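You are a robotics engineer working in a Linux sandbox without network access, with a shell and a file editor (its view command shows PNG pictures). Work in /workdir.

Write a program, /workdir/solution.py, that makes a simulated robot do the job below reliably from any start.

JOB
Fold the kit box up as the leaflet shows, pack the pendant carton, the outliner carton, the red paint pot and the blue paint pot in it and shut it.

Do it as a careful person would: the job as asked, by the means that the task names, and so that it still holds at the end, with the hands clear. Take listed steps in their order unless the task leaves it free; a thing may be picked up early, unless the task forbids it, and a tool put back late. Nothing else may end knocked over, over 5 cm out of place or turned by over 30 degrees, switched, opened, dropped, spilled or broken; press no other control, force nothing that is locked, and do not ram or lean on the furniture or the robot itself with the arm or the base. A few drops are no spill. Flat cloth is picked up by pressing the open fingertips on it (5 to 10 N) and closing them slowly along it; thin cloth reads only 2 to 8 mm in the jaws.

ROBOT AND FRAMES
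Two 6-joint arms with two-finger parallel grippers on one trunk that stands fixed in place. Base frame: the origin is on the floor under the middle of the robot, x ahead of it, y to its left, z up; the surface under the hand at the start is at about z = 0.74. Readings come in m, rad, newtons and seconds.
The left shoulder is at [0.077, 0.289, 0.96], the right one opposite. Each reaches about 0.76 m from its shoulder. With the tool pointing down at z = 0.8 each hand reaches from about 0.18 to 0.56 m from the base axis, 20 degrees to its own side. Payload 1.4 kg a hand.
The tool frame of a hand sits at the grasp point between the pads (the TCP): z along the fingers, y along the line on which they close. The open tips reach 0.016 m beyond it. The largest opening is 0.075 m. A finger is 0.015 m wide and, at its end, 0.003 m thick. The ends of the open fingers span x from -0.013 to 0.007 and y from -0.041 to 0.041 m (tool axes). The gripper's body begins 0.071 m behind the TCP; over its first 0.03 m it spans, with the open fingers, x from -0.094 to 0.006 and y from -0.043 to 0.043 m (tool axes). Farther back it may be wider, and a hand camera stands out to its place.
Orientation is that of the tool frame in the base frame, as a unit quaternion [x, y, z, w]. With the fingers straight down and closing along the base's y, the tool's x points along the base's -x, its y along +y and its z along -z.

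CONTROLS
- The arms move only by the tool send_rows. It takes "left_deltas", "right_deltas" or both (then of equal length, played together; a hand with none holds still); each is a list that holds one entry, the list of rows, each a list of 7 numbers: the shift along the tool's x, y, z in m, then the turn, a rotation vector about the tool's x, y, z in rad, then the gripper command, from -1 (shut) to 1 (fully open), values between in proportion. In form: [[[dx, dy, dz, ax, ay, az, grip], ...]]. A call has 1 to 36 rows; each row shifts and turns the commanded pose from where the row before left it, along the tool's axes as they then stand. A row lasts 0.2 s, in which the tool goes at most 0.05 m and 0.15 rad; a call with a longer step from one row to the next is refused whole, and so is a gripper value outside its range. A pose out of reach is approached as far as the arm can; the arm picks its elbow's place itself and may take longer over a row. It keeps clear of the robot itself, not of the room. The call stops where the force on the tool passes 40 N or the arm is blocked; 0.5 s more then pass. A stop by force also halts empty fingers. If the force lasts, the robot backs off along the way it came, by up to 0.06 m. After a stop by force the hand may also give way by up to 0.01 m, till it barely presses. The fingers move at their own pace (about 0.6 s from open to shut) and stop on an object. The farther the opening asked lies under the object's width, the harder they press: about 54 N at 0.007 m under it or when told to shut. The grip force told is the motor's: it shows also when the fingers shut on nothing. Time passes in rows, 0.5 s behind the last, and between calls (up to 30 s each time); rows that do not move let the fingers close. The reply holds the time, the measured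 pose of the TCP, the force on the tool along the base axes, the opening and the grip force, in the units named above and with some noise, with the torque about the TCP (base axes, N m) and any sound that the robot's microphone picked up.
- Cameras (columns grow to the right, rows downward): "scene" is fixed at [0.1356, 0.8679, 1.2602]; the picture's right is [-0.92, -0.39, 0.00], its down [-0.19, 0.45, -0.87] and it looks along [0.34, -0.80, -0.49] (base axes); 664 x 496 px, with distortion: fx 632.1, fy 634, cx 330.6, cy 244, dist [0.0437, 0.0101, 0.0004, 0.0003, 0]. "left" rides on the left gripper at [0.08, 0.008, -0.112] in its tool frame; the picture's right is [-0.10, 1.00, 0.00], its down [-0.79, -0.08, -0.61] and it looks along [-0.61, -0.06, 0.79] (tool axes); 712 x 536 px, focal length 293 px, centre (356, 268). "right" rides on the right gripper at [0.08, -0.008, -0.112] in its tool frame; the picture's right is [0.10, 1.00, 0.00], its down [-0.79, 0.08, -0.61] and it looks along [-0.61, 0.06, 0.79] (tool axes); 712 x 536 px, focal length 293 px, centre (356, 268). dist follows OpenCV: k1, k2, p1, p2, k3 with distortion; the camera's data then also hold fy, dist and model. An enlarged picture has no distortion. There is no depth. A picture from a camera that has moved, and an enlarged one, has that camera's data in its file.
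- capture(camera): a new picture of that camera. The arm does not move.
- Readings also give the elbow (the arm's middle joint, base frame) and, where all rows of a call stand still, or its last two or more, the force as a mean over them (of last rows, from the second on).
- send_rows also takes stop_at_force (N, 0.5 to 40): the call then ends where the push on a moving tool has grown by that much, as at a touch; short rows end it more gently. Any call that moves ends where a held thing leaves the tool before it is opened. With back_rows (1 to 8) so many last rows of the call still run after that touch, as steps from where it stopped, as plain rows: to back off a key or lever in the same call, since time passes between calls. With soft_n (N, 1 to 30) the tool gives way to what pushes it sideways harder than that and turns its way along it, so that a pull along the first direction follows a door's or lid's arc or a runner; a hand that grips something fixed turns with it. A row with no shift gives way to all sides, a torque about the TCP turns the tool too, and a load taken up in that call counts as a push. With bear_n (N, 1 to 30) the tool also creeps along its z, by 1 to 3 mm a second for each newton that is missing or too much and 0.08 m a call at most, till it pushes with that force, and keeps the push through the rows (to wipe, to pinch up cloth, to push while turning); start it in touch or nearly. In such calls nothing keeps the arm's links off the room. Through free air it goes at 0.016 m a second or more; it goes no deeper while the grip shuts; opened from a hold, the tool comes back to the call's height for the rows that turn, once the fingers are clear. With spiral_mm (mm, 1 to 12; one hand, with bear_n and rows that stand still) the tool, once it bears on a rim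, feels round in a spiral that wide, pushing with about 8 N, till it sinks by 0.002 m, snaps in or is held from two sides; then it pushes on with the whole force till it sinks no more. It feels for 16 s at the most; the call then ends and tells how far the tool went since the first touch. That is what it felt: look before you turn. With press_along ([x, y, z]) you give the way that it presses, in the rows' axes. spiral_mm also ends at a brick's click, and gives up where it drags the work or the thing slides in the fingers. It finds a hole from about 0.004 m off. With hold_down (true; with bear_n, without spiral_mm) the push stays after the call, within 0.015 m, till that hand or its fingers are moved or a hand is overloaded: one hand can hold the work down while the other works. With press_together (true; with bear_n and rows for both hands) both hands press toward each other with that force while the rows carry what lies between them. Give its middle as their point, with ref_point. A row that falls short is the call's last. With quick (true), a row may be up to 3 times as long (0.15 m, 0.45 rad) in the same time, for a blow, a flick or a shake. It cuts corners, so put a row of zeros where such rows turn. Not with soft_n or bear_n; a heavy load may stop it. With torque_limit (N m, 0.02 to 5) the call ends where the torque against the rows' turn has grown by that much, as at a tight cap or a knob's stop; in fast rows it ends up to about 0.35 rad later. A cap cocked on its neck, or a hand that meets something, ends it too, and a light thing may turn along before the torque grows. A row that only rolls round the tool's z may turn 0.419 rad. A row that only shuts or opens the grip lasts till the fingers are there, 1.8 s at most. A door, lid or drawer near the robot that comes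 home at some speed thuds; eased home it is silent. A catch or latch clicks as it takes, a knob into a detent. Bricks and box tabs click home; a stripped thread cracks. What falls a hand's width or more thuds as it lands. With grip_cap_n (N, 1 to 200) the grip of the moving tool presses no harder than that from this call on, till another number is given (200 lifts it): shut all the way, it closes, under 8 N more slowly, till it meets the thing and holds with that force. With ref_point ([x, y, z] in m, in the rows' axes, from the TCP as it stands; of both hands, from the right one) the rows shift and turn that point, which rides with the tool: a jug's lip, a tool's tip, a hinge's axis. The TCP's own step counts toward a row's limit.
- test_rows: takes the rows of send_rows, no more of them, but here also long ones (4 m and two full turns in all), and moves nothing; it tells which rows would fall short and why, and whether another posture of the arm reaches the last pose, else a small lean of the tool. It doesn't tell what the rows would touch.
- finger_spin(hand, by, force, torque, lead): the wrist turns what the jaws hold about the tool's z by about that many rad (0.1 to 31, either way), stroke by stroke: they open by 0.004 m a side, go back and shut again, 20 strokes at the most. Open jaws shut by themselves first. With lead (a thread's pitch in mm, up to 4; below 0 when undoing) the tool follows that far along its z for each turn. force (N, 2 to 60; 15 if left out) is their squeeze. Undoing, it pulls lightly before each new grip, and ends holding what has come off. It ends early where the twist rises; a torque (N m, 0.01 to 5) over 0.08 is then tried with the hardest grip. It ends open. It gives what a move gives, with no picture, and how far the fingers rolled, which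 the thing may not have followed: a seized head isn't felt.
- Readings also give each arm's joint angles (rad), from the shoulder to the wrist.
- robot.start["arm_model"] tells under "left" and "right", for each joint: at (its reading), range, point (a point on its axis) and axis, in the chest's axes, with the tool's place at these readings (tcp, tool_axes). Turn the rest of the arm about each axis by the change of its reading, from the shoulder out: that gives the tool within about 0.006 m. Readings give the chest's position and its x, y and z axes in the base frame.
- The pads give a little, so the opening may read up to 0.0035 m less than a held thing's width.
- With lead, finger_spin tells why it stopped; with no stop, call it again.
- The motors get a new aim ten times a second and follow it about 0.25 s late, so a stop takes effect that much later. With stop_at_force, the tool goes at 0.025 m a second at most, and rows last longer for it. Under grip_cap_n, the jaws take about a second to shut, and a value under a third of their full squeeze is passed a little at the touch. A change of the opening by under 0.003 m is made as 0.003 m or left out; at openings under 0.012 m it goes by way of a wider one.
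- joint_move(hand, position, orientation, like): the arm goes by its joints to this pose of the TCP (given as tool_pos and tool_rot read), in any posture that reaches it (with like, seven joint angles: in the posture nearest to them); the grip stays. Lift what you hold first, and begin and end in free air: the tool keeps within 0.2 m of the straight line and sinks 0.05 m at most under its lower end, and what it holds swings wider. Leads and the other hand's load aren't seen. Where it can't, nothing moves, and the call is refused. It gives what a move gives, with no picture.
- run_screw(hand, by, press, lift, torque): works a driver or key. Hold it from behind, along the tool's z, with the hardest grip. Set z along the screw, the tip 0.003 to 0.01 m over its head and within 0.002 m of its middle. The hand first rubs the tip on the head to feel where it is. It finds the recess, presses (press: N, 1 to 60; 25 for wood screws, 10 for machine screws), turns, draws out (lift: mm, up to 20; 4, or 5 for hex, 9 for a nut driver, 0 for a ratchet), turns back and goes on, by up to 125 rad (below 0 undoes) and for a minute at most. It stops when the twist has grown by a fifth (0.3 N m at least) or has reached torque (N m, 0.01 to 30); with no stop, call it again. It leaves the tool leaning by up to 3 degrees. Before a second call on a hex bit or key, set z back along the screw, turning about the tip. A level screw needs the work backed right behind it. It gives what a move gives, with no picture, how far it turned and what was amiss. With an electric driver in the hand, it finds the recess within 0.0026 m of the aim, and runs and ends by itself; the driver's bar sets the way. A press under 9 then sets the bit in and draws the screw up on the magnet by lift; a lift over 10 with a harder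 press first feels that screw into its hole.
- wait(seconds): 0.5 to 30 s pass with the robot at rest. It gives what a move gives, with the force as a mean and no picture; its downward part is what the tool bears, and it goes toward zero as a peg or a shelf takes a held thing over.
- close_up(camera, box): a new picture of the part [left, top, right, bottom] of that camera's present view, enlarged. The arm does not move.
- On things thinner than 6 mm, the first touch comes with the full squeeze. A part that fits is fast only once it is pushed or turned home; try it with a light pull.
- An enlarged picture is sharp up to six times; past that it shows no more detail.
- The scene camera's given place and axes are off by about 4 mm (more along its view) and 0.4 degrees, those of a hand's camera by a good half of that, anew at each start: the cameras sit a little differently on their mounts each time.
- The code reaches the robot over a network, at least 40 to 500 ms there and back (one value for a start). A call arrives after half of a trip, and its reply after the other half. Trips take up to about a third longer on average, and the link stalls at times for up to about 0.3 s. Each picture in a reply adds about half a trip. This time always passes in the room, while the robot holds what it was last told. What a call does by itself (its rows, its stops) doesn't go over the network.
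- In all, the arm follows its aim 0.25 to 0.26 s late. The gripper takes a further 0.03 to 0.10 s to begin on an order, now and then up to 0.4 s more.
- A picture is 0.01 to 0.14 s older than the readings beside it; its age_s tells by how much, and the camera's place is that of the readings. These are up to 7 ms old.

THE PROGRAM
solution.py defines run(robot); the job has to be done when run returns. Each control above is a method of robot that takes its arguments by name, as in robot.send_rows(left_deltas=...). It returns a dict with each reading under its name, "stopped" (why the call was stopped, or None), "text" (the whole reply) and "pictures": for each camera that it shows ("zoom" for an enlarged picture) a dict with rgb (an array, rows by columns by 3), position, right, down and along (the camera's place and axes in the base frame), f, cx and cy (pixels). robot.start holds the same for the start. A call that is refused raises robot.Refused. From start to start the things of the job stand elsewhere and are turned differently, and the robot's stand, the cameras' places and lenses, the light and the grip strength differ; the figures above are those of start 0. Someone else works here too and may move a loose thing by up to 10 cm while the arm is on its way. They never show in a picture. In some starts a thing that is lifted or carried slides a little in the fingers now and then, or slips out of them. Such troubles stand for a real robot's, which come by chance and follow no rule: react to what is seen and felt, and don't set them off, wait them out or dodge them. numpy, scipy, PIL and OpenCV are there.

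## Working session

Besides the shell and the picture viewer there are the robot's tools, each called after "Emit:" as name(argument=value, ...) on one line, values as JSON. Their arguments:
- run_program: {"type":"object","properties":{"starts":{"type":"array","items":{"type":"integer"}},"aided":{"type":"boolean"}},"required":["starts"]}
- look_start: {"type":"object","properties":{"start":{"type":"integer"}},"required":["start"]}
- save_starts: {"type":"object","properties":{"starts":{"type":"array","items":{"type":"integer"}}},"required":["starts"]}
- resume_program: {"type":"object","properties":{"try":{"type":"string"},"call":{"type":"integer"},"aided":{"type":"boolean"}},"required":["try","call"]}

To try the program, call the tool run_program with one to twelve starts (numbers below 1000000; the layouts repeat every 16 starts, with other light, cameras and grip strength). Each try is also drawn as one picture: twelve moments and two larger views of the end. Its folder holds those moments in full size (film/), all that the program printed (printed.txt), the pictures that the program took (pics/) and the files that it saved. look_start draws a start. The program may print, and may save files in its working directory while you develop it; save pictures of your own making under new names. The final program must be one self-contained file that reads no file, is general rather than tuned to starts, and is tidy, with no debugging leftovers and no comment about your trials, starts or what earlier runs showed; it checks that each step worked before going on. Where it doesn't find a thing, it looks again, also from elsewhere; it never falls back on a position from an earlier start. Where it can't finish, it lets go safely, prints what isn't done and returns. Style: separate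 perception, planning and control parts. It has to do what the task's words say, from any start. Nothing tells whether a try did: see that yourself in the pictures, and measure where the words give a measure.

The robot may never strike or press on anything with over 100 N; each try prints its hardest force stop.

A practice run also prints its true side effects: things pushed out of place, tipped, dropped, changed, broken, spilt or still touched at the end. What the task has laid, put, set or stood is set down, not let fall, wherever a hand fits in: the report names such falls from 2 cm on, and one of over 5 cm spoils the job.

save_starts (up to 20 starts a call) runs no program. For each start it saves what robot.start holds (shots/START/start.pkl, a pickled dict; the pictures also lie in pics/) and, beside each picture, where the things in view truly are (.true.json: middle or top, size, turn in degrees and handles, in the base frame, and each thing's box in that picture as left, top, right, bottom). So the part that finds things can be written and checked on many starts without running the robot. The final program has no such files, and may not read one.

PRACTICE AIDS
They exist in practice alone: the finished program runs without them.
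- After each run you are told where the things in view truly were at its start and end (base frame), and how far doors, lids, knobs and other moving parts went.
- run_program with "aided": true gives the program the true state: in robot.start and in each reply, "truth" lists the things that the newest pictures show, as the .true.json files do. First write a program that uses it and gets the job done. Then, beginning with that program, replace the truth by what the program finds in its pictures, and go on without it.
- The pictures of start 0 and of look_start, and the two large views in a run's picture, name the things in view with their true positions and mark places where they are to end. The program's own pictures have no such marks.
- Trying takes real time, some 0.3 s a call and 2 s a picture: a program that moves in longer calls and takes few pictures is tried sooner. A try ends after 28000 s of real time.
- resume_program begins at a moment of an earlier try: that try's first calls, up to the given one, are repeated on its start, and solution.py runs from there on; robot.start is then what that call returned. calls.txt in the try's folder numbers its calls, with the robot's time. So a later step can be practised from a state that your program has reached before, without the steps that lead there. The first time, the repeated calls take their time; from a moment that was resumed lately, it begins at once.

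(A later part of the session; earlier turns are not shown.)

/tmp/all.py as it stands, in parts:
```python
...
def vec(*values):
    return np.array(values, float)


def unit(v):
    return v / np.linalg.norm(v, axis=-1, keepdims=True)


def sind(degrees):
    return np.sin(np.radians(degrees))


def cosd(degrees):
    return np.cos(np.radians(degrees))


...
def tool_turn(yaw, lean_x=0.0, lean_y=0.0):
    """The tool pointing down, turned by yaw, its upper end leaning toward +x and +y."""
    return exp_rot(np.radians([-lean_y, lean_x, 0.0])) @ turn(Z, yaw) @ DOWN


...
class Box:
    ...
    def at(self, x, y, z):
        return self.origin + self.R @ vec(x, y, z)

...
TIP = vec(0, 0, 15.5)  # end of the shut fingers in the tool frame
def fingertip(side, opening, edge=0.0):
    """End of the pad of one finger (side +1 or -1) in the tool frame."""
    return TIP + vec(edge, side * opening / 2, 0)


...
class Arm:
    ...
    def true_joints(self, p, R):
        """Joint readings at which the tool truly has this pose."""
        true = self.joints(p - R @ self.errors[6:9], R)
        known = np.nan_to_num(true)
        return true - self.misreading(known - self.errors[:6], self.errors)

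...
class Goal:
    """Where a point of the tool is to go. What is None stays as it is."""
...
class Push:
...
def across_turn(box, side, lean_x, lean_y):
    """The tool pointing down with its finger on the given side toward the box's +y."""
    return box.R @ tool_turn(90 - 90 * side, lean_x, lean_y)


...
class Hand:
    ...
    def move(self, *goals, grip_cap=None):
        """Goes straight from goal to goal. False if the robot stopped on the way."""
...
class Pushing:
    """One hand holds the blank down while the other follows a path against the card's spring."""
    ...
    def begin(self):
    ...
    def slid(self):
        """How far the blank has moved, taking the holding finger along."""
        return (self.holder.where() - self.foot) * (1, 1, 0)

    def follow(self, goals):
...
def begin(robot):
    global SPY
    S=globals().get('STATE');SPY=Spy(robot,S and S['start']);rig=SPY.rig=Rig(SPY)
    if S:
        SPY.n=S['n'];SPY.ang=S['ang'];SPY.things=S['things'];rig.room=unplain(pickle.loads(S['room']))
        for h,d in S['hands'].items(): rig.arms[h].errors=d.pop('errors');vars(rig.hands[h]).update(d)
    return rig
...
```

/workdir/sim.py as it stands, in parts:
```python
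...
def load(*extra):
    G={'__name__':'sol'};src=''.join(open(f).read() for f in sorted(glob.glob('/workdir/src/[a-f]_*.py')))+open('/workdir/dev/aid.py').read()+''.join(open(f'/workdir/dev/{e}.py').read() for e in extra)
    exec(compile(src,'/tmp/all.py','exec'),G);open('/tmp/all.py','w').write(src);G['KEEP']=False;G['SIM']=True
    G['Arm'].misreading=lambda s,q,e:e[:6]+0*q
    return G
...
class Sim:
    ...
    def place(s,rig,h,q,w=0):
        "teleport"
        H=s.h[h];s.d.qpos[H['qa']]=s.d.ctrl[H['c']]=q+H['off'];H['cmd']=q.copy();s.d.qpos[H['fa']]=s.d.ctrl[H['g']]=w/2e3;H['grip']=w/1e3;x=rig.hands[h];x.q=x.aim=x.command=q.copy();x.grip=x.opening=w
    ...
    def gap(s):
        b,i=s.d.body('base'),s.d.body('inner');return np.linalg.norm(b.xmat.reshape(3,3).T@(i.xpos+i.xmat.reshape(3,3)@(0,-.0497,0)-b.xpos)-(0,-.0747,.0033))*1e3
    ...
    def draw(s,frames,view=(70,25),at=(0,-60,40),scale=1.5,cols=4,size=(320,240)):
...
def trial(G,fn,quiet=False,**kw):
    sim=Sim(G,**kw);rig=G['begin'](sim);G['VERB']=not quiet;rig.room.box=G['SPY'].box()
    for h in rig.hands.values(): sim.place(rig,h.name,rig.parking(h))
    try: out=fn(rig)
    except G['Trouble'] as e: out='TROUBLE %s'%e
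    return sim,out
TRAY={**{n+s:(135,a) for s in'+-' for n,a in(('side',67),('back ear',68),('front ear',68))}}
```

```bash
cd /workdir; cat sim.py; cat dev/aid.py; cat dev/e9.py dev/e11.py dev/e12.py; cat mk.sh
```

```text
"own rough physics model of blank + two soft arms, same API as the robot"
import sys,pickle,glob,os,time,numpy as np,mujoco,cv2
def load(*extra):
    G={'__name__':'sol'};src=''.join(open(f).read() for f in sorted(glob.glob('/workdir/src/[a-f]_*.py')))+open('/workdir/dev/aid.py').read()+''.join(open(f'/workdir/dev/{e}.py').read() for e in extra)
    exec(compile(src,'/tmp/all.py','exec'),G);open('/tmp/all.py','w').write(src);G['KEEP']=False;G['SIM']=True
    G['Arm'].misreading=lambda s,q,e:e[:6]+0*q
    return G
LIM={'side':135,'inner':155,'top':155,'front':160,'back':160,'lid':160}
f3=lambda v:' '.join('%.6f'%x for x in np.ravel(v))
class Sim:
    Refused=RuntimeError
    def __init__(s,G,pose=(367,32,4),state={},mu=.35,muf=.7,mut=.35,seed=0,err=0.,lock=()):
        s.G=G;s.start=pickle.load(open('/workdir/shots/9/start.pkl','rb'));P=G['PANELS'];s.names=[n for n in P if n!='base'];rng=np.random.default_rng(seed);s.lock=list(lock);s.latched=False
        meshes=[];s.polys={}
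        def mesh(n,pts): meshes.append(f'<mesh name="{n}" vertex="{f3(np.array(pts)/1e3)}"/>');return n
        def panel(n):
            p=P[n];o=np.array(p.outline,float);pv=np.array(p.pivot,float)
            if n=='inner': o=o[o[:,1]>-192]
            rel=pv-(np.array(P[p.parent].pivot) if p.parent else 0);area=cv2.contourArea(o.astype(np.float32))*1e-6
            g=f'<geom type="mesh" mesh="{mesh(n,[(*(v-pv),z) for v in o for z in(-1.5,1.5)])}" mass="{area*.5}" friction="{mu}" contype="1" conaffinity="7"/>'+''.join(panel(c) for c in P if P[c].parent==n)
            if not p.parent: return f'<body name="base" pos="{pose[0]/1e3} {pose[1]/1e3} .7415" euler="0 0 {np.radians(pose[2])}"><joint type="free" armature="1e-4"/>{g}</body>'
            return f'<body name="{n}" pos="{f3(rel/1e3)} 0"><joint name="{n}" axis="{f3(p.axis)} 0" range="-.3 {np.radians(LIM.get(n.rstrip("+-"),160))}" armature="1e-4" damping=".004" solreflimit=".004 1" solimplimit=".99 .999 .001"/>{g}</body>'
        box=panel('base');arms='';act='';eq=''
        for sd in(1,-1):
            cs=lambda h,b,t:[(x,sd*y,15.5-h) for x in(6,b) for y in(0,t)]
            mesh(f'f{sd}a',cs(0,-7,3)+cs(25,-28,6));mesh(f'f{sd}b',cs(25,-28,6)+cs(48,-52,14));mesh(f'f{sd}c',cs(48,-52,14)+cs(72,-88,23))
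        for h in('left','right'):
            m=np.array([1,-1 if h=='left' else 1,1.]);t='';n=0
            for j,(pos,ax) in enumerate(zip([(60,-300,960),(20,0,0),(0,0,264),(-60,0,245),(0,0,74),(0,0,0)],[2,1,1,1,0,1])):
                kp=G['STIFFNESS'][j]/1e3;a=f3(np.eye(3)[ax]*m*m[1]);I='<inertial pos="0 0 0" mass=".2" diaginertia="1e-4 1e-4 1e-4"/>'
                give=f'<joint axis="{a}" stiffness="83" damping="1" armature=".002"/>' if j in(3,4) else ''
                t+=f'<body pos="{f3(np.array(pos)*m/1e3)}" gravcomp="1">{I}<joint name="{h}{j}" axis="{a}" armature="{kp*1e-3}" damping="{kp*.08}" frictionloss="{kp*G["DEAD_BAND"][j]*rng.uniform(.8,1.2)}" solimpfriction=".99 .999 .001" solreffriction=".004 1"/>{give}'
                act+=f'<position joint="{h}{j}" kp="{kp}"/>'
            Rz=G['Arm'].ZERO_TURN;pt=(Rz@G['Arm'].TOOL)*m;Rz=Rz*np.outer(m,m);C=f'contype="2" conaffinity="{4|(16 if h=="left" else 8)}" priority="1" friction="{muf}" mass=".02"'.replace('contype="2"',f'contype="{2|(8 if h=="left" else 16)}"')
            t+=f'<body name="{h}" pos="{f3(pt/1e3)}" xyaxes="{f3(Rz[:,0])} {f3(Rz[:,1])}" gravcomp="1"><geom type="box" pos="-.044 0 -.086" size=".05 .043 .015" {C}/><geom type="cylinder" pos="-.044 0 -.14" size=".029 .05" {C}/><geom type="capsule" fromto="0 0 -.12 .08 0 -.118" size=".008" {C}/><geom type="sphere" pos=".086 0 -.114" size=".022" {C}/>'
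            for sd in(1,-1): t+=f'<body gravcomp="1"><joint name="{h}f{sd}" type="slide" axis="0 {sd} 0" range="0 .0375" armature=".5" damping="60"/>'+''.join(f'<geom type="mesh" mesh="f{sd}{k}" {C}/>' for k in'abc')+'</body>'
            arms+=t+'</body>'*7;eq+=f'<joint joint1="{h}f1" joint2="{h}f-1" solref=".004 1" solimp=".99 .999 .001"/>';act+=f'<position joint="{h}f1" kp="30000" forcerange="-108 108"/>'
        eq+='<connect name="latch" body1="inner" body2="base" anchor="0 -.0497 0" active="false" solref=".02 1"/>'
        s.m=M=mujoco.MjModel.from_xml_string(f'''<mujoco><compiler angle="radian"/><option timestep=".001" integrator="implicitfast" cone="elliptic" impratio="10"><flag multiccd="enable"/></option>
<default><geom solref=".004 1" solimp=".98 .995 .001"/></default><asset>{"".join(meshes)}</asset><worldbody><geom type="plane" size="2 2 1" pos="0 0 .74" contype="4" conaffinity="0" friction="{mut}" priority="1"/>{box}{arms}</worldbody><equality>{eq}</equality><actuator>{act}</actuator></mujoco>''')
        s.d=D=mujoco.MjData(M);J=lambda n:M.joint(n).id;s.j=np.array([J(n) for n in s.names]);s.qa=M.jnt_qposadr[s.j];s.da=M.jnt_dofadr[s.j]
        M.eq_data[-1,3:6]=(0,-.0747,.0033);M.dof_solimp[s.da,:2]=.99,.999;M.dof_solref[s.da,0]=.004
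        s.L=np.array([{'side':156,'back ear':48,'front ear':48,'front':155,'top':147,'inner':147,'back':153,'lid':145,'flap':134,'wing':140}[n.rstrip('+-')] for n in s.names])/156*rng.uniform(1-err*.1,1+err*.1,len(s.names))
        s.mx=np.array([float(state.get(n,(0,0))[0]) for n in s.names]);D.qpos[s.qa]=np.radians([state.get(n,(0,0))[1] for n in s.names])
        s.h={}
        for i,h in enumerate(('left','right')):
            a=G['Arm'](h,s.start);qa=M.jnt_qposadr[[J(f'{h}{j}') for j in range(6)]];off=rng.normal(0,1,6)*err*np.array([.004,.003,.003,.005,.005,.005])
            s.h[h]=dict(a=a,qa=qa,c=slice(7*i,7*i+6),g=7*i+6,fa=M.jnt_qposadr[[J(f'{h}f1'),J(f'{h}f-1')]],off=off,cmd=a.start_joints.copy(),grip=.075,cap=54)
            D.qpos[qa]=D.ctrl[7*i:7*i+6]=a.start_joints+off;D.qpos[s.h[h]['fa']]=D.ctrl[7*i+6]=.0375
        s.ang=np.zeros(len(s.names));s.step(.3);s.start={**s.start,**s.reply(),'truth':s.truth()};s.film=[]
    def place(s,rig,h,q,w=0):
        "teleport"
        H=s.h[h];s.d.qpos[H['qa']]=s.d.ctrl[H['c']]=q+H['off'];H['cmd']=q.copy();s.d.qpos[H['fa']]=s.d.ctrl[H['g']]=w/2e3;H['grip']=w/1e3;x=rig.hands[h];x.q=x.aim=x.command=q.copy();x.grip=x.opening=w
    def step(s,T,goal={}):
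        M,D=s.m,s.d;n=int(round(T/.01));a={h:D.ctrl[s.h[h]['c']].copy() for h in goal}
        for k in range(n):
            th=s.ang=np.degrees(D.qpos[s.qa]);mx=s.mx=np.maximum(s.mx,th);My=s.L*np.interp(mx,[14,40],[.19,.14]);top=np.maximum(mx,14);rest=np.maximum(.52*top-7,0)
            M.jnt_stiffness[s.j]=.89*My/np.radians(top-rest);M.qpos_spring[s.qa]=np.radians(rest);M.dof_frictionloss[s.da]=.11*My*np.interp(mx,[14,30],[.4,1])
            for h,H in s.h.items():
                if h in goal: D.ctrl[H['c']]=a[h]+(goal[h]+H['off']-a[h])*(k+1)/n
                D.ctrl[H['g']]+=np.clip(H['grip']/2-D.ctrl[H['g']],-6e-4,6e-4);M.actuator_forcerange[H['g']]=-2*H['cap'],108
            mujoco.mj_step(M,D,10)
            if not s.latched and s.gap()<LATCH: s.latched=True;D.eq_active[-1]=1
    def gap(s):
        b,i=s.d.body('base'),s.d.body('inner');return np.linalg.norm(b.xmat.reshape(3,3).T@(i.xpos+i.xmat.reshape(3,3)@(0,-.0497,0)-b.xpos)-(0,-.0747,.0033))*1e3
    def reply(s):
        r=dict(stopped=None,text='',time_s=s.d.time)
        for h,H in s.h.items():
            r[h+'_joint angles']=list(np.insert(s.d.qpos[H['qa']]-H['off'],2,0));r[h+'_opening']=s.d.qpos[H['fa']].sum();r[h+'_gripper_force']=max(-s.d.actuator_force[H['g']]/2,0)
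        return r
    def send_rows(s,grip_cap_n=None,**kw):
        rows={h:kw[h+'_deltas'][0] for h in s.h if h+'_deltas' in kw};was=s.latched
        for k in range(len(list(rows.values())[0])):
            goal={}
            for h in rows:
                H=s.h[h];r=np.array(rows[h][k]);p,R=H['a'].pose(H['cmd']);H['cmd']=goal[h]=H['a'].joints(p+R@r[:3]*1e3,R@s.G['exp_rot'](r[3:6]));H['grip']=(r[6]+1)*.0375
                if grip_cap_n: H['cap']=min(grip_cap_n,54)
            s.step(.2,goal)
        s.step(.4);return {**s.reply(),'text':'A click.' if s.latched>was else ''}
    def wait(s,seconds): s.step(min(seconds,1));return s.reply()
    def truth(s):
        b=s.d.body('base');R=b.xmat.reshape(3,3);inv={v:k for k,v in s.G['NAMES'].items()}
        return [dict(name='kit box',centre=list(b.xpos),yaw=np.degrees(np.arctan2(R[1,0],R[0,0])))]+[dict(name='kit box '+inv[n],now=a) for n,a in zip(s.names,s.ang)]
    def capture(s,camera,**k): return {**s.reply(),'truth':s.truth(),'pictures':{camera:dict(rgb=None)}}
    def close_up(s,**k):
        s.film.append(s.d.qpos.copy());return s.capture('zoom')
    def draw(s,frames,view=(70,25),at=(0,-60,40),scale=1.5,cols=4,size=(320,240)):
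        M,D=s.m,mujoco.MjData(s.m);ims=[];az,el=np.radians(view);d=np.array([np.cos(az)*np.cos(el),np.sin(az)*np.cos(el),np.sin(el)]);r=np.array([-np.sin(az),np.cos(az),0]);u=np.cross(d,r)
        from scipy.spatial import ConvexHull
        for q in frames:
            D.qpos[:]=q;mujoco.mj_kinematics(M,D);b=D.body('base');Rb=b.xmat.reshape(3,3);im=np.full((size[1],size[0],3),235,np.uint8);zb=np.full(im.shape[:2],-1e9);yy,xx=np.mgrid[:size[1],:size[0]]
            for g in range(M.ngeom):
                if M.geom_type[g]==7: k=M.geom_dataid[g];V=M.mesh_vert[M.mesh_vertadr[k]:][:M.mesh_vertnum[k]]
                elif M.geom_type[g]==6: V=np.array([(x,y,z) for x in(-1,1) for y in(-1,1) for z in(-1,1)])*M.geom_size[g]
                else: continue
                V=((V@D.geom_xmat[g].reshape(3,3).T+D.geom_xpos[g]-b.xpos)@Rb*1e3-at)@np.array([r,-u,d]).T*scale+(size[0]/2,size[1]/2,0);H=ConvexHull(V);card=M.geom_contype[g]==1
                for t,e in zip(H.simplices,H.equations):
                    if e[2]<.02: continue
                    mk=cv2.fillConvexPoly(np.zeros(im.shape[:2],np.uint8),np.int32(V[t,:2]*8),1,8,3)>0;z=-(e[0]*xx+e[1]*yy+e[3])/e[2];mk&=np.minimum(z,V[t,2].max())>zb;zb[mk]=np.minimum(z,V[t,2].max())[mk]
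                    im[mk]=np.array((90+g*37%60,160+g*53%50,230) if card else(150,150,150))*(.55+.45*abs(e[:3]@(.4,-.6,.7)))
            ims.append(im)
        ims+=[ims[0]*0]*(-len(ims)%cols);cv2.imwrite('/tmp/m.png',np.vstack([np.hstack(ims[i:i+cols]) for i in range(0,len(ims),cols)]))
LATCH=2.5
def trial(G,fn,quiet=False,**kw):
    sim=Sim(G,**kw);rig=G['begin'](sim);G['VERB']=not quiet;rig.room.box=G['SPY'].box()
    for h in rig.hands.values(): sim.place(rig,h.name,rig.parking(h))
    try: out=fn(rig)
    except G['Trouble'] as e: out='TROUBLE %s'%e
    return sim,out
TRAY={**{n+s:(135,a) for s in'+-' for n,a in(('side',67),('back ear',68),('front ear',68))}}
import pickle
np.set_printoptions(precision=1,suppress=True,linewidth=200)
NAMES={'right side':'side+','left side':'side-','right front ear':'front ear+','left front ear':'front ear-','right back ear':'back ear+','left back ear':'back ear-','front wall':'front','wall top':'top','inner wall':'inner','back wall':'back','lid':'lid','right lid wing':'wing+','left lid wing':'wing-','lid flap':'flap'}
SHORT=lambda n:''.join(w[0] for w in n.rstrip('+-').split())+n[-1] if n[-1] in '+-' else n
def note(*a): print(*a)
class Spy:
    "counts calls, keeps truth, pictures and the state for resuming"
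    def __init__(s,robot,start=None):
        s.r=robot;s.start=start or robot.start;s.Refused=getattr(robot,'Refused',RuntimeError);s.n=0;s.time=0;s.text='';s.things={};s.ang={};s.shots=[];s.marks={};s.rig=None;s.eat(robot.start);s.log=[]
    def eat(s,r):
        s.fresh={}
        for t in r.get('truth',[]):
            s.things[t['name']]=t
            if 'now' in t: s.fresh[NAMES[t['name'][8:]]]=t['now']
        s.ang.update(s.fresh)
    def __getattr__(s,k):
        def f(**kw):
            r=getattr(s.r,k)(**kw);s.n+=1;s.time=r.get('time_s',0) or getattr(s,'time',0)
            if k=='send_rows':
                s.text=r.get('text','')
                for l in s.text.splitlines():
                    if any(w in l for w in('lick','thud','sound','crack')): print('SOUND',l[:160])
            if k in('capture','close_up'):
                s.eat(r);pic=dict(list(r['pictures'].values())[0]);pic['rgb']=cv2.imencode('.png',pic['rgb'])[1] if KEEP else None
                s.shots.append(dict(n=s.n,cam=kw['camera'],pic=pic,truth=r.get('truth'),ang=dict(s.ang),q={h:x.q for h,x in s.rig.hands.items()},errors={h:x.errors for h,x in s.rig.arms.items()}))
            return r
        return f
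    def box(s):
        t=s.things['kit box'];return Box(turn(Z,t['yaw']),vec(t['centre'][0]*1e3,t['centre'][1]*1e3,740),{**dict.fromkeys(PANELS,0.),**s.ang})
    def angles(s): return ' '.join(f"{SHORT(n)}={a:.0f}" for n,a in sorted(s.fresh.items()) if abs(a)>1.5)
    def mark(s,name):
        g=s.rig;s.marks[name]=dict(n=s.n,ang=dict(s.ang),things=dict(s.things),room=pickle.dumps(plain(g.room)),hands={h:{**{k:v for k,v in vars(x).items() if k not in('robot','arm')},'errors':x.arm.errors} for h,x in g.hands.items()})
        print('mark',name,s.n,'t=%.0f'%s.time)
    def save(s): pickle.dump(dict(shots=s.shots,marks=s.marks,log=s.log,start={**s.start,'pictures':{c:{k:v for k,v in p.items() if k!='rgb'} for c,p in s.start['pictures'].items()}}),open('data.pkl','wb'))
KEEP=True
def plain(o):
    if hasattr(o,'__dataclass_fields__'): return ('@',type(o).__name__,{k:plain(v) for k,v in vars(o).items()})
    if isinstance(o,dict): return {k:plain(v) for k,v in o.items()}
    return o
def unplain(o):
    if isinstance(o,tuple) and len(o)==3 and isinstance(o[0],str) and o[0]=='@': return globals()[o[1]](**{k:unplain(v) for k,v in o[2].items()})
    if isinstance(o,dict): return {k:unplain(v) for k,v in o.items()}
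    return o
def begin(robot):
    global SPY
    S=globals().get('STATE');SPY=Spy(robot,S and S['start']);rig=SPY.rig=Rig(SPY)
    if S:
        SPY.n=S['n'];SPY.ang=S['ang'];SPY.things=S['things'];rig.room=unplain(pickle.loads(S['room']))
        for h,d in S['hands'].items(): rig.arms[h].errors=d.pop('errors');vars(rig.hands[h]).update(d)
    return rig
def run(robot):
    rig=begin(robot)
    try: main(rig)
    except Trouble as e: print('TROUBLE',e)
    finally: SPY.save()
def truth(rig,cam='scene'):
    SPY.capture(camera=cam);rig.room.box=SPY.box();return rig.room.box
def zoom(P,half=130):
    cam=SPY.start['pictures']['scene'];d=np.array(P)/1e3-cam['position'];z=d@np.array(cam['along'])
    u=cam['f']*(d@np.array(cam['right']))/z+cam['cx'];v=cam['f']*(d@np.array(cam['down']))/z+cam['cy'];r=half/1e3*cam['f']/z
    u=np.clip(u,r,664-r);v=np.clip(v,r*.75,496-r*.75)
    SPY.close_up(camera='scene',box=[float(x) for x in(u-r,v-r*.747,u+r,v+r*.747)])
VERB=True
def watch(lv,tag):
    if not VERB: return
    h=lv.hand;SPY.capture(camera=h.name);B=SPY.box()
    print(f' {tag[:4]} r{lv.roll:.0f} w{h.opening:.1f} f{h.squeeze:.1f}',(h.where(lv.lever.tip(h.opening))-lv.foot)@B.R,'%.0f'%SPY.fresh.get(WATCH,-99))
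def aided_calibration(rig,hands=HANDS):
    B=rig.room.box=SPY.box()
    for h in rig.hands.values(): rig.park(h)
    for name in hands:
        hand=rig.hands[name];a=hand.arm;sg=1 if name=='left' else -1;c=B.at(0,30,0);obs=[]
        for x,y,z,yaw,lx,ly in[(20,100,110,0,0,10),(100,0,70,40,-15,20),(0,-30,70,70,0,20),(0,0,60,-20,10,0),(50,160,90,30,-10,10)]:
            rig.travel(hand,c+vec(x,sg*y,z),tool_turn(-sg*yaw,lx,sg*ly));pic=SPY.capture(camera=name)['pictures'][name]
            R=camera_axes(pic)@a.lens_turn.T;q=a.joints(np.array(pic['position'])*1e3-R@a.lens,R);pc,C=a.camera_pose(q)
            Rc,tc,info=OLD['fit_flat'](pic,C.T@B.R,C.T@(B.origin-pc))
            if info['n']<80: continue
            C=B.R@Rc.T;obs.append((q,B.origin-C@tc,C))
            def res(e):
                out=[e/a.ERROR_SPREAD]
                for q,p,C in obs:
                    p1,C1=a.camera_pose(q,e);out+=[p1+C1[:,2]*180-p-C[:,2]*180,log_rot(C1@C.T)/.005]
                return np.concatenate(out)
            for _ in range(2):
                r=res(a.errors);J=np.array([(res(a.errors+e*1e-5)-r)/1e-5 for e in np.eye(12)]).T
                a.errors=a.errors-np.linalg.lstsq(J,r,rcond=None)[0]
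        if obs: print(name,len(obs),np.degrees(a.errors[:6]),a.errors[6:9],'rms %.1f'%np.std(res(a.errors)[12:]))
        rig.park(hand)

def show(plan,B):
    f=lambda R:'x%s z%s'%(np.round(B.R.T@R[:,0],1),np.round(B.R.T@R[:,2],1))
    print('plan',plan.hand,'%.2f'%plan.score,f(plan.path[-1].R),'hold',B.local(plan.holder.p),f(plan.holder.R))
def watch_push(pu,goal):
    if not VERB: return
    h=pu.hand;B=pu.rig.room.box;zoom(h.where()-10*Z,110)
    print(' ',B.local(goal.p).round().astype(int),'e',(B.local(h.where())-B.local(goal.p)).round().astype(int),'F',(h.pushing()@B.R).round().astype(int),'sl',(pu.slid()@B.R)[:2].round().astype(int),B.local(SPY.box().origin)[:2].round().astype(int),' '.join(f"{SHORT(n)}={SPY.fresh[n]:.0f}" for n in WATCH if n in SPY.fresh))
def main(rig):
    global WATCH
    aided_calibration(rig);SPY.mark('cal')
    for name in('side+','side-'):
        WATCH=name;truth(rig)
        lever,score=plan_lever(rig.arms,rig.room,name,(-50,-25,0,25,50),15,{42:.6,36:.5,30:.2,25:0},rig.parked_spheres())
        print(name,lever.hand,rig.room.box.local(lever.crease),lever.side,lever.lean,lever.most,'%.2f'%score)
        lv=Levering(rig,lever);lv.land(15,lv.LEVEL);print('foot',rig.room.box.local(lv.foot))
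        for k in range(5):
            held=lv.stroke(22 if k==0 else lever.most,15);w=lv.hand.opening
            lv.release(lv.LEVEL)
            if held and w<22: break
        lv.leave();truth(rig);zoom(rig.room.box.origin,200);print(SPY.angles(),rig.room.box.origin)
        SPY.mark(name)
def main(rig):
    global WATCH,VERB
    for name,s in(('side+',1),('side-',-1)):
        WATCH=[name];B=truth(rig)
        plans=[plan_fold(rig.arms,rig.room,name,53,pl,138,[(x*s,y) for y in(60*e,108*e) for x in(0,-35,35)]) for e in(1,-1) for pl in(0,-30*e)]
        plan=max(plans,key=lambda p:p.score);show(plan,B)
        pu=Pushing(rig,plan);pu.begin();pu.follow(plan.path[1:-3]);pu.follow(plan.path[-4:]);pu.end()
        truth(rig);print(SPY.angles())
    SPY.mark('sides')
    V=VERB;VERB=False
    WATCH=name='inner';truth(rig)
    lever,score=plan_lever(rig.arms,rig.room,name,(0,-12,12),12,{30:.3,22:0},rig.parked_spheres())
    print(name,lever.hand,rig.room.box.local(lever.crease),lever.side,lever.lean,lever.most,'%.2f'%score)
    lv=Levering(rig,lever);lv.land(12,lv.LEVEL);print('foot',rig.room.box.local(lv.foot));VERB=V
    for k in range(2):
        lv.stroke(20 if k==0 else lever.most,25);lv.release(lv.LEVEL)
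    lv.leave();truth(rig);print(SPY.angles());SPY.mark('prelift');VERB=False
    for name in('back ear+','back ear-','front ear+','front ear-'):
        WATCH=[name,'side'+name[-1]];B=truth(rig);VERB=V and name=='front ear-'
        plan=plan_ear(rig.arms,rig.room,name);show(plan,B)
        pu=Pushing(rig,plan);pu.begin();pu.follow(plan.path[1:]);pu.end()
        truth(rig);print(SPY.angles())
    SPY.mark('ears')
def main(rig):
    global WATCH,VERB
    WATCH=['front','top','inner','front ear+','front ear-','side+','side-'];B=truth(rig)
    plan=plan_front(rig.arms,rig.room);show(plan,B)
    pu=Pushing(rig,plan);pu.begin();pu.follow(plan.path[1:]);SPY.mark('over')
    h=pu.hand;g=plan.path[-1];side=np.sign(g.tip[1])
    for w in(28,18,10,0):
        goal=Goal(B.at(0,-3-81.5,10)+pu.slid(),g.R,fingertip(-side,max(w,10)),w)
        h.trim*=.5;h.move(goal,grip_cap=200 if w==0 else 25);watch_push(pu,goal);print('   w %.1f f %.1f'%(h.opening,h.squeeze))
    SPY.mark('pinched')
    pu.end();rig.park(pu.holder);zoom(B.at(0,-70,30),100)
    h.move(Goal(tip=TIP),Goal(grip=35.));h.move(Goal(h.aimed()[0]+110*Z))
    rig.park(h);B=truth(rig);zoom(B.at(0,-50,30),130);print(SPY.angles());SPY.mark('front')
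#!/bin/bash
# mk.sh eN [run mark] : build a dev solution.py; with run+mark, embed that state for resume_program
cat src/[a-f]_*.py > solution.py
python3 - $2 $3 >> solution.py <<'P'
import sys,pickle,base64,glob
print('OLD={};exec(%r,OLD)'%(open('/workdir/dev/kin.py').read()+open('/workdir/dev/model.py').read()))
if len(sys.argv)>1:
    d=glob.glob(f'/workdir/runs/{sys.argv[1]}*')[0];D=pickle.load(open(d+'/data.pkl','rb'));S={**D['marks'][sys.argv[2]],'start':D['start']}
    print("STATE=__import__('pickle').loads(__import__('base64').b64decode(%r))"%base64.b64encode(pickle.dumps(S)))
    print('resume',d.split('/')[-1],'call',S['n'],file=sys.stderr)
P
cat dev/aid.py dev/$1.py >> solution.py
```

View /workdir/start0/pics/000_scene.png

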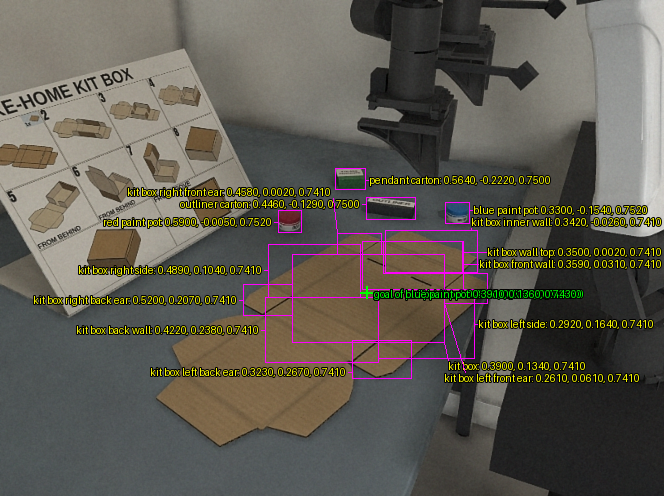

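```bash
mkdir -p /workdir/t; cd /workdir/t; cat > fr.py <<'E'
import sys;sys.path.insert(0,'/workdir')
from sim import *
G=load();globals().update({k:v for k,v in G.items() if k[0]!='_' and k not in('load','run')})
def tipat(phi,kap,s):
    t=phi+kap;return np.array([-56*cosd(phi)-s*cosd(t)-3*sind(t),1.5+56*sind(phi)+s*sind(t)-3*cosd(t)])
def roll2(seq,s=38,du=0,dz=0,lean=-20,pin=70,depth=14,up=92,down=0,early=False):
    def fn(rig):
        G['WATCH']=['front','top','inner','front ear+','side+'];B=rig.room.box;S=G['SPY'].r
        way=[]
        for i,(phi,kap,w,F) in enumerate(seq):
            u,z=tipat(phi,kap,s);t=phi+kap
            if i==0: u-=14
            d=unit(vec(u,z)*-1+ (vec(45,0) if t<200 else vec(0,0)))
            way.append((u,z,lean,w,F*d[0],F*d[1]))
        path=[Goal(B.at(0,u+du-81.5,z+dz),across_turn(B,1,0,l),fingertip(1,w),w,B.R@vec(0,a,b)) for u,z,l,w,a,b in way]
        R=B.R@tool_turn(-30);pu=Pushing(rig,Push('right',path,Goal(B.at(0,108,3),R,TIP),1));h=pu.hand
        S.place(rig,'left',rig.arms['left'].true_joints(B.at(0,108,48)-R@TIP,R));g=path[0];S.place(rig,'right',h.arm.true_joints(g.p-g.R@g.tip,g.R),g.grip)
        pu.begin();pu.follow(path[1:]);g=path[-1]
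        def wall(phi): return Goal(B.at(0,du-81.5-depth*cosd(phi)+3.4*sind(phi),dz+1.5+depth*sind(phi)+3.4*cosd(phi))+pu.slid(),across_turn(B,1,0,phi-90),TIP)
        st=lambda:'w%.0f gap%.0f f%.0f t%.0f i%.0f e%.0f s%.0f'%(h.opening,S.gap(),*[S.ang[S.names.index(n)] for n in G['WATCH']])
        log=[st()]
        for w in(24,0):
            goal=replace(wall(pin),grip=w,speed=6)
            h.trim*=.5;h.move(goal,grip_cap=200 if w==0 else 25);G['watch_push'](pu,goal)
        log.append(st())
        goal=replace(wall(up),speed=5,force=-down*Z);h.move(goal);G['watch_push'](pu,goal)
        log.append(st())
        return ('OK ' if S.latched else 'no ')+' | '.join(log)
    return fn
SEQ=[(32,51,55,0),(50,55,55,1),(62,65,55,1.5),(68,85,55,2.5),(70,110,55,3.5),(70,135,50,4),(72,155,42,4)]
E
cat > t1.py <<'E'
from fr import *
import time;t=time.time()
sim,out=trial(G,roll2(SEQ),state={**TRAY,'inner':(96,51),'front':(69,32)},mu=.5);print(out,time.time()-t)
sim.draw(sim.film[0:12],view=(10,15),at=(0,-70,45),scale=1.6)
E
python3 t1.py
```

```text
  [   0 -111   82] e [ 0 -2 -2] F [ 0  1 -1] sl [0 0] [0 0] front=47 top=4 inner=60 fe+=68 s+=67
  [  0 -87  83] e [ 0 -3 -1] F [ 0  1 -1] sl [0 0] [0 0] front=59 top=6 inner=66 fe+=74 s+=64
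  [  0 -70  73] e [ 0 -1  2] F [ 0  2 -2] sl [0 0] [0 0] front=70 top=8 inner=75 fe+=84 s+=64
  [  0 -63  57] e [ 0 11 12] F [ 1  1 -5] sl [0 0] [0 0] front=86 top=7 inner=75 fe+=111 s+=66
  [  0 -65  41] e [ 2 18 24] F [  1  -2 -10] sl [0 0] [0 0] front=92 top=7 inner=75 fe+=121 s+=69
  [  0 -71  29] e [ 3 26 30] F [  2  -3 -16] sl [0 0] [0 0] front=97 top=7 inner=76 fe+=132 s+=73
  [  0 -83  16] e [ 4 20 35] F [  1   1 -16] sl [0 0] [0 0] front=98 top=3 inner=82 fe+=135 s+=76
  [  0 -83  16] e [ 6 13 42] F [  1   5 -19] sl [0 0] [0 0] front=99 top=-1 inner=85 fe+=137 s+=76
  [  0 -78  15] e [ 6  9 45] F [  1   1 -20] sl [0 0] [0 0] front=104 top=3 inner=45 fe+=124 s+=63
no w43 gap75 f97 t7 i76 e132 s73 | w10 gap74 f99 t-1 i85 e137 s76 | w-0 gap94 f104 t3 i45 e124 s63 1.6511414051055908
```

View /tmp/m.png

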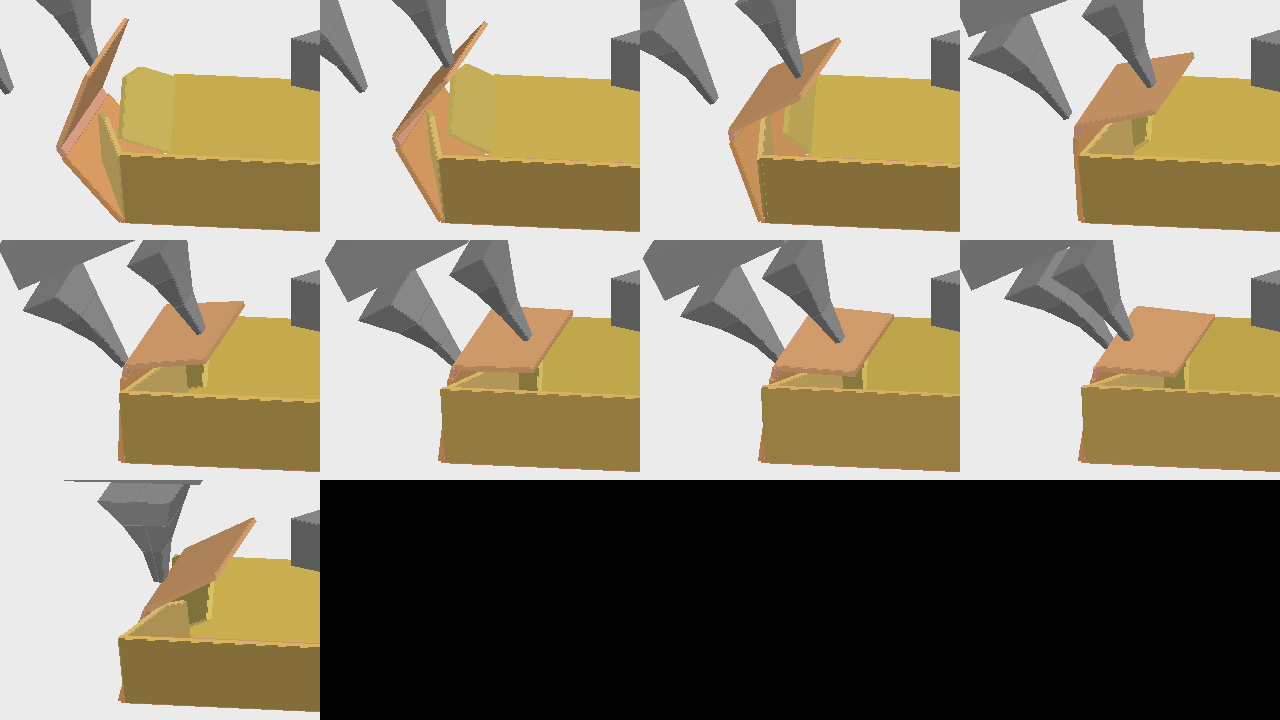

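```bash
cd /workdir/t; cat > fr.py <<'E'
import sys;sys.path.insert(0,'/workdir')
from sim import *
from multiprocessing import Pool
G=load();globals().update({k:v for k,v in G.items() if k[0]!='_' and k not in('load','run')})
def tipat(phi,kap,s):
    t=phi+kap;return np.array([-60*cosd(phi)-s*cosd(t)-3*sind(t),1.5+60*sind(phi)+s*sind(t)-3*cosd(t)])
S1=[(-110, 60, -30, 0, 0, 0), (-105, 12, -30, 0, 0, 0), (-76, 2, -30, 0, 0, -0.5), (-63, 2, -30, 0, 2, 0),(-59, 12, -30, 0, 3, 3), (-55, 23, -30, 0, 3, 3), (-49, 34, -30, 0, 3, 2), (-40, 44, -30, 0, 2, 1),(-30, 52, -30, 0, 2, 1), (-65, 35, -30, 0, 0, 0), (-85, 66, -25, 30, 0, 0)]
def seq(w): return [(30,51,55,0),(45,53,55,1),(62,55,55,1.5),(w-4,58,55,2),(w,75,55,2.5),(w,95,55,3.5),(w,115,52,4),(w,135,46,4),(w,155,38,4)]
def roll2(seq,s=38,du=0,dz=0,lean=-20,pin=85,depth=14,up=92,down=0):
    def fn(rig):
        G['WATCH']=['front','top','inner','front ear+','side+'];B=rig.room.box;S=G['SPY'].r
        way=list(S1)
        for i,(phi,kap,w,F) in enumerate(seq):
            u,z=tipat(phi,kap,s);t=phi+kap
            if i==0: u-=8
            d=vec(np.interp(t,[100,180,240],[1,0,-.3]),np.interp(t,[100,160],[0,-1]))
            way.append((u,z,np.interp(t,[190,250],[lean,pin-90]),w,F*d[0],F*d[1]))
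        path=[Goal(B.at(0,u+du-81.5,z+dz),across_turn(B,1,0,l),fingertip(1,w),w,B.R@vec(0,a,b)) for u,z,l,w,a,b in way]
        R=B.R@tool_turn(-30);pu=Pushing(rig,Push('right',path,Goal(B.at(0,108,3),R,TIP),1));h=pu.hand
        S.place(rig,'left',rig.arms['left'].true_joints(B.at(0,108,48)-R@TIP,R));g=path[0];S.place(rig,'right',h.arm.true_joints(g.p-g.R@g.tip,g.R),g.grip)
        pu.begin();pu.follow(path[1:]);g=path[-1]
        def wall(phi): return Goal(B.at(0,du-81.5-depth*cosd(phi)+3.4*sind(phi),dz+1.5+depth*sind(phi)+3.4*cosd(phi))+pu.slid(),across_turn(B,1,0,phi-90),TIP)
        st=lambda:'w%.0f gap%.0f f%.0f t%.0f i%.0f e%.0f s%.0f'%(h.opening,S.gap(),*[S.ang[S.names.index(n)] for n in G['WATCH']])
        log=[st()]
        for w in(24,0):
            goal=replace(wall(pin),grip=w,speed=6)
            h.trim*=.5;h.move(goal,grip_cap=200 if w==0 else 25);G['watch_push'](pu,goal)
        log.append(st())
        goal=replace(wall(up),speed=5,force=-down*Z);h.move(goal);G['watch_push'](pu,goal)
        log.append(st())
        return ('OK ' if S.latched else 'no ')+' | '.join(log),S.gap()
    return fn
def state(side,ear,**k): return {**{n+s:v for s in'+-' for n,v in(('side',(135+max(side-74,0)*2,side)),('back ear',(130,68)),('front ear',(ear,.58*ear-6)))},'inner':(96,51),**k}
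def scan(f,cases):
    with Pool(2) as p: return p.map(f,cases)
E
cat > t2.py <<'E'
from fr import *
def f(c):
    side,ear,w,mu=c
    return trial(G,roll2(seq(w)),quiet=True,state=state(side,ear),mu=mu)[1]
W=(70,76,82,88,94)
for mu in(.35,.55):
  for side in(67,78):
    for ear in(60,75,90,130):
        r=scan(f,[(side,ear,w,mu) for w in W]);print(mu,side,ear,['%3.0f'%x[1] for x in r],r[2][0])
E
time python3 t2.py
```

```text
0.35 67 60 ['106', '106', '106', '106', '106'] no w38 gap106 f-0 t0 i47 e27 s65 | w-0 gap106 f-0 t0 i47 e27 s65 | w0 gap106 f-0 t0 i47 e27 s65
0.35 67 75 ['106', '106', '106', '106', '106'] no w38 gap106 f-0 t0 i47 e36 s65 | w-0 gap106 f-0 t0 i47 e36 s65 | w0 gap106 f-0 t0 i47 e36 s65
0.35 67 90 ['106', '106', '106', '106', '106'] no w38 gap106 f-0 t0 i47 e45 s65 | w-0 gap106 f-0 t0 i47 e45 s65 | w0 gap106 f-0 t0 i47 e44 s65
0.35 67 130 ['106', '106', '106', '106', '106'] no w38 gap106 f-0 t0 i47 e68 s65 | w4 gap106 f0 t0 i47 e84 s67 | w2 gap106 f0 t0 i47 e89 s65
0.35 78 60 ['106', '106', '106', '106', '106'] no w38 gap106 f-0 t0 i47 e27 s73 | w-0 gap106 f-0 t0 i47 e27 s73 | w0 gap106 f-0 t0 i47 e27 s73
0.35 78 75 ['106', '106', '106', '106', '106'] no w38 gap106 f-0 t0 i47 e36 s73 | w-0 gap106 f-0 t0 i47 e36 s73 | w0 gap106 f-0 t0 i47 e36 s73
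0.35 78 90 ['106', '106', '106', '106', '106'] no w38 gap106 f-0 t0 i47 e45 s73 | w-0 gap106 f-0 t0 i47 e45 s73 | w0 gap106 f-0 t0 i47 e45 s73
0.35 78 130 ['106', '106', '106', '106', '106'] no w38 gap106 f-0 t0 i47 e68 s73 | w4 gap106 f0 t0 i47 e87 s74 | w3 gap106 f0 t0 i47 e88 s73
0.55 67 60 ['106', '106', '106', '106', '106'] no w38 gap106 f-0 t0 i47 e27 s65 | w-0 gap106 f-0 t0 i47 e27 s65 | w0 gap106 f-0 t0 i47 e27 s65
0.55 67 75 ['106', '106', '106', '106', '106'] no w38 gap106 f-0 t0 i47 e36 s65 | w-0 gap106 f-0 t0 i47 e36 s65 | w0 gap106 f-0 t0 i47 e36 s65
0.55 67 90 ['106', '106', '106', '106', '106'] no w38 gap106 f-0 t0 i47 e45 s65 | w-0 gap106 f-0 t0 i47 e45 s65 | w0 gap106 f-0 t0 i47 e44 s65
0.55 67 130 ['106', '106', '106', '106', '106'] no w38 gap106 f-0 t0 i47 e68 s65 | w4 gap106 f0 t0 i47 e84 s67 | w2 gap106 f0 t0 i47 e89 s65
0.55 78 60 ['106', '106', '106', '106', '106'] no w38 gap106 f-0 t0 i47 e27 s73 | w-0 gap106 f-0 t0 i47 e27 s73 | w0 gap106 f-0 t0 i47 e27 s73
0.55 78 75 ['106', '106', '106', '106', '106'] no w38 gap106 f-0 t0 i47 e36 s73 | w-0 gap106 f-0 t0 i47 e36 s73 | w0 gap106 f-0 t0 i47 e36 s73
0.55 78 90 ['106', '106', '106', '106', '106'] no w38 gap106 f-0 t0 i47 e45 s73 | w-0 gap106 f-0 t0 i47 e45 s73 | w0 gap106 f-0 t0 i47 e45 s73
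0.55 78 130 ['106', '106', '106', '106', '106'] no w38 gap106 f-0 t0 i47 e68 s73 | w4 gap106 f0 t0 i47 e87 s74 | w3 gap106 f0 t0 i47 e88 s73
real	2m33.584s
user	4m15.039s
sys	0m0.482s
```

```bash
cd /workdir/t; cat > t1.py <<'E'
from fr import *
sim,out=trial(G,roll2(seq(82)),state=state(70,90),mu=.5);print(out)
sim.draw(sim.film[0:12],view=(0,5),at=(0,-110,45),scale=1.6)
E
python3 t1.py
```

```text
  [   0 -187   12] e [1 0 1] F [0 0 0] sl [0 0] [0 0] front=-0 top=0 inner=48 fe+=46 s+=69
  [   0 -158    2] e [ 0 -4  0] F [ 0  1 -2] sl [0 0] [0 0] front=0 top=2 inner=52 fe+=46 s+=69
  [   0 -145    2] e [ 0 -1  0] F [ 0  3 -1] sl [0 0] [0 0] front=1 top=5 inner=67 fe+=45 s+=69
  [   0 -141   12] e [ 1 -4  1] F [0 6 1] sl [0 0] [0 0] front=4 top=4 inner=63 fe+=45 s+=69
  [   0 -137   23] e [ 1 -6 -1] F [0 7 0] sl [0 0] [0 0] front=6 top=4 inner=61 fe+=45 s+=69
  [   0 -131   34] e [-1 -9 -5] F [ 0  9 -1] sl [0 0] [-1  2] front=7 top=3 inner=59 fe+=45 s+=69
  [   0 -122   44] e [ -2 -13  -7] F [ 0  9 -1] sl [0 0] [-1  6] front=9 top=4 inner=57 fe+=45 s+=69
  [   0 -112   52] e [ -2 -11  -5] F [ 0 11 -1] sl [0 0] [-1 14] front=12 top=3 inner=53 fe+=45 s+=68
  [   0 -147   35] e [0 6 2] F [0 0 0] sl [0 0] [-1 14] front=3 top=2 inner=53 fe+=45 s+=68
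  [   0 -167   66] e [ 0  3 -1] F [0 0 0] sl [0 0] [-1 13] front=0 top=1 inner=49 fe+=45 s+=68
  [   0 -150   69] e [ 0  1 -1] F [0 0 0] sl [0 0] [-1 13] front=0 top=0 inner=48 fe+=45 s+=68
  [   0 -122   82] e [1 3 1] F [0 0 1] sl [0 0] [-1 13] front=0 top=0 inner=48 fe+=45 s+=68
  [  0 -95  90] e [1 3 2] F [0 0 0] sl [0 0] [-1 13] front=0 top=0 inner=48 fe+=45 s+=68
  [  0 -69  89] e [-1 -1 -2] F [0 0 0] sl [0 0] [-1 13] front=0 top=0 inner=48 fe+=45 s+=68
  [  0 -56  79] e [-2 -5 -6] F [0 0 0] sl [0 0] [-1 13] front=0 top=0 inner=48 fe+=45 s+=68
  [  0 -52  66] e [-1 -7 -7] F [0 0 0] sl [0 0] [-1 13] front=-0 top=0 inner=48 fe+=45 s+=68
  [  0 -53  53] e [-3 -6 -6] F [0 0 0] sl [0 0] [-1 13] front=-0 top=0 inner=47 fe+=45 s+=67
  [  0 -58  40] e [ 0 -3 -2] F [0 0 0] sl [0 0] [-1 13] front=-0 top=0 inner=47 fe+=45 s+=67
  [  0 -67  31] e [ 0 -2 -1] F [0 0 0] sl [0 0] [-1 13] front=-0 top=0 inner=47 fe+=45 s+=67
  [  0 -79  16] e [3 6 6] F [0 0 0] sl [0 0] [-1 13] front=-0 top=0 inner=47 fe+=45 s+=67
  [  0 -79  16] e [2 4 4] F [0 0 0] sl [0 0] [-1 13] front=-0 top=0 inner=47 fe+=45 s+=67
  [  0 -78  15] e [1 4 3] F [0 0 0] sl [0 0] [-1 13] front=-0 top=0 inner=47 fe+=44 s+=67
('no w38 gap106 f-0 t0 i47 e45 s67 | w-0 gap106 f-0 t0 i47 e45 s67 | w0 gap106 f-0 t0 i47 e44 s67', np.float64(105.73738485767366))
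```

```bash
cd /workdir; head -30 runs/025_start9/printed.txt
```

```text
plan right 0.94 x[-1.  0.  0.] z[ 0.  0. -1.] hold [ -0. 108.   3.] x[-0.6 -0.8  0. ] z[ 0.  0. -1.]
  [   0 -174   12] e [ 0 -4 -2] F [-1  1 -1] sl [0 0] [0 0] front=1 top=-0 inner=51 fe+=57 fe-=70 s-=68
  [   0 -158    2] e [-3 -2 -2] F [ 0  1 -1] sl [0 0] [0 0] front=2 top=2 inner=55 fe+=57 fe-=70 s-=68
  [   0 -145    2] e [3 1 1] F [0 2 1] sl [0 0] [0 0] front=5 top=4 inner=68 fe+=57 fe-=70 s-=68
  [   0 -141   12] e [ 3 -2  2] F [-1  4  2] sl [0 0] [0 0] front=7 top=4 inner=63 fe+=57 fe-=70 s-=68
  [   0 -136   23] e [ 3 -4 -1] F [-1  6  0] sl [0 0] [0 0] front=8 top=4 inner=60 fe+=57 fe-=70 s-=68
  [   0 -130   34] e [ 3 -8 -2] F [-1  8 -2] sl [0 0] [0 1] front=14 top=4 inner=56 fe+=57 fe-=70 s-=68
  [   0 -122   44] e [ 2 -5 -5] F [-2  6  1] sl [0 0] [0 0] front=42 top=3 inner=51 fe+=64 fe-=70 s-=68
  [   0 -112   52] e [2 8 4] F [-2  3  2] sl [0 0] [0 0] front=69 top=3 inner=51 fe+=80 fe-=80 s-=66
  [   0 -147   35] e [0 4 0] F [-1  0  0] sl [0 0] [0 0] front=32 top=1 inner=51 fe+=67 fe-=70 s-=66
  [   0 -167   66] e [ 1 -1 -4] F [-1  1 -1] sl [0 0] [0 0] front=32 top=1 inner=51 fe+=67 fe-=70 s-=66
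  [   0 -136   72] e [-3  0 -2] F [-1  1 -1] sl [0 0] [0 0] front=33 top=2 inner=54 fe+=67 fe-=70 s-=66
  [   0 -114   79] e [-2  3  0] F [0 1 0] sl [0 0] [0 0] front=46 top=3 inner=64 fe+=67 fe-=70 s-=66
  [  0 -92  82] e [-2  2  3] F [ 0  2 -1] sl [0 0] [0 0] front=57 top=4 inner=68 fe+=73 fe-=73 s-=66
  [  0 -74  80] e [1 3 3] F [ 0  1 -1] sl [0 0] [0 0] front=63 top=5 inner=76 fe+=76 fe-=77 s-=66
  [  0 -58  73] e [1 1 4] F [ 0  2 -3] sl [0 0] [0 0] front=73 top=6 inner=78 fe+=87 fe-=86 s-=66
  [  0 -46  61] e [ 2 10  7] F [ 0  0 -5] sl [0 0] [0 0] front=89 top=6 inner=76 fe+=113 fe-=113 s+=68
  [  0 -46  48] e [ 3 10 13] F [  0  -1 -11] sl [0 0] [0 0] front=98 top=4 inner=76 fe+=127 fe-=127 s+=73
  [  0 -46  33] e [ 3 12 28] F [  1  -1 -19] sl [0 0] [0 0] front=98 top=7 inner=74 fe+=129 fe-=129 s+=74
  [  0 -49  20] e [ 2 15 39] F [  1   0 -23] sl [0 0] [0 0] front=98 top=7 inner=74 fe+=130 fe-=130 s+=75
  [  0 -49  10] e [ 0 14 47] F [  2   2 -25] sl [0 0] [0 0] front=98 top=8 inner=75 fe+=131 fe-=131 s+=75
mark over 525 t=606
  [  0 -85  10] e [ 4 14 47] F [  1  -1 -24] sl [0 0] [0 0] front=98 top=7 inner=76 fe+=131 fe-=131 s+=75
   w 36.5 f 21.9
  [  0 -85  10] e [ 4 16 46] F [  1   0 -21] sl [0 0] [0 0] front=98 top=7 inner=77 fe+=131 fe-=131 s+=76
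   w 33.3 f 22.6
  [  0 -85  10] e [ 4 20 47] F [  1   0 -20] sl [0 0] [0 0] front=98 top=7 inner=77 fe+=132 fe-=132 s+=76
   w 31.2 f 21.6
  [  0 -85  10] e [ 6 11 50] F [  0   1 -22] sl [0 0] [0 1] front=99 top=9 inner=70 fe+=136 fe-=131 s+=74
   w 0.0 f 38.6
```

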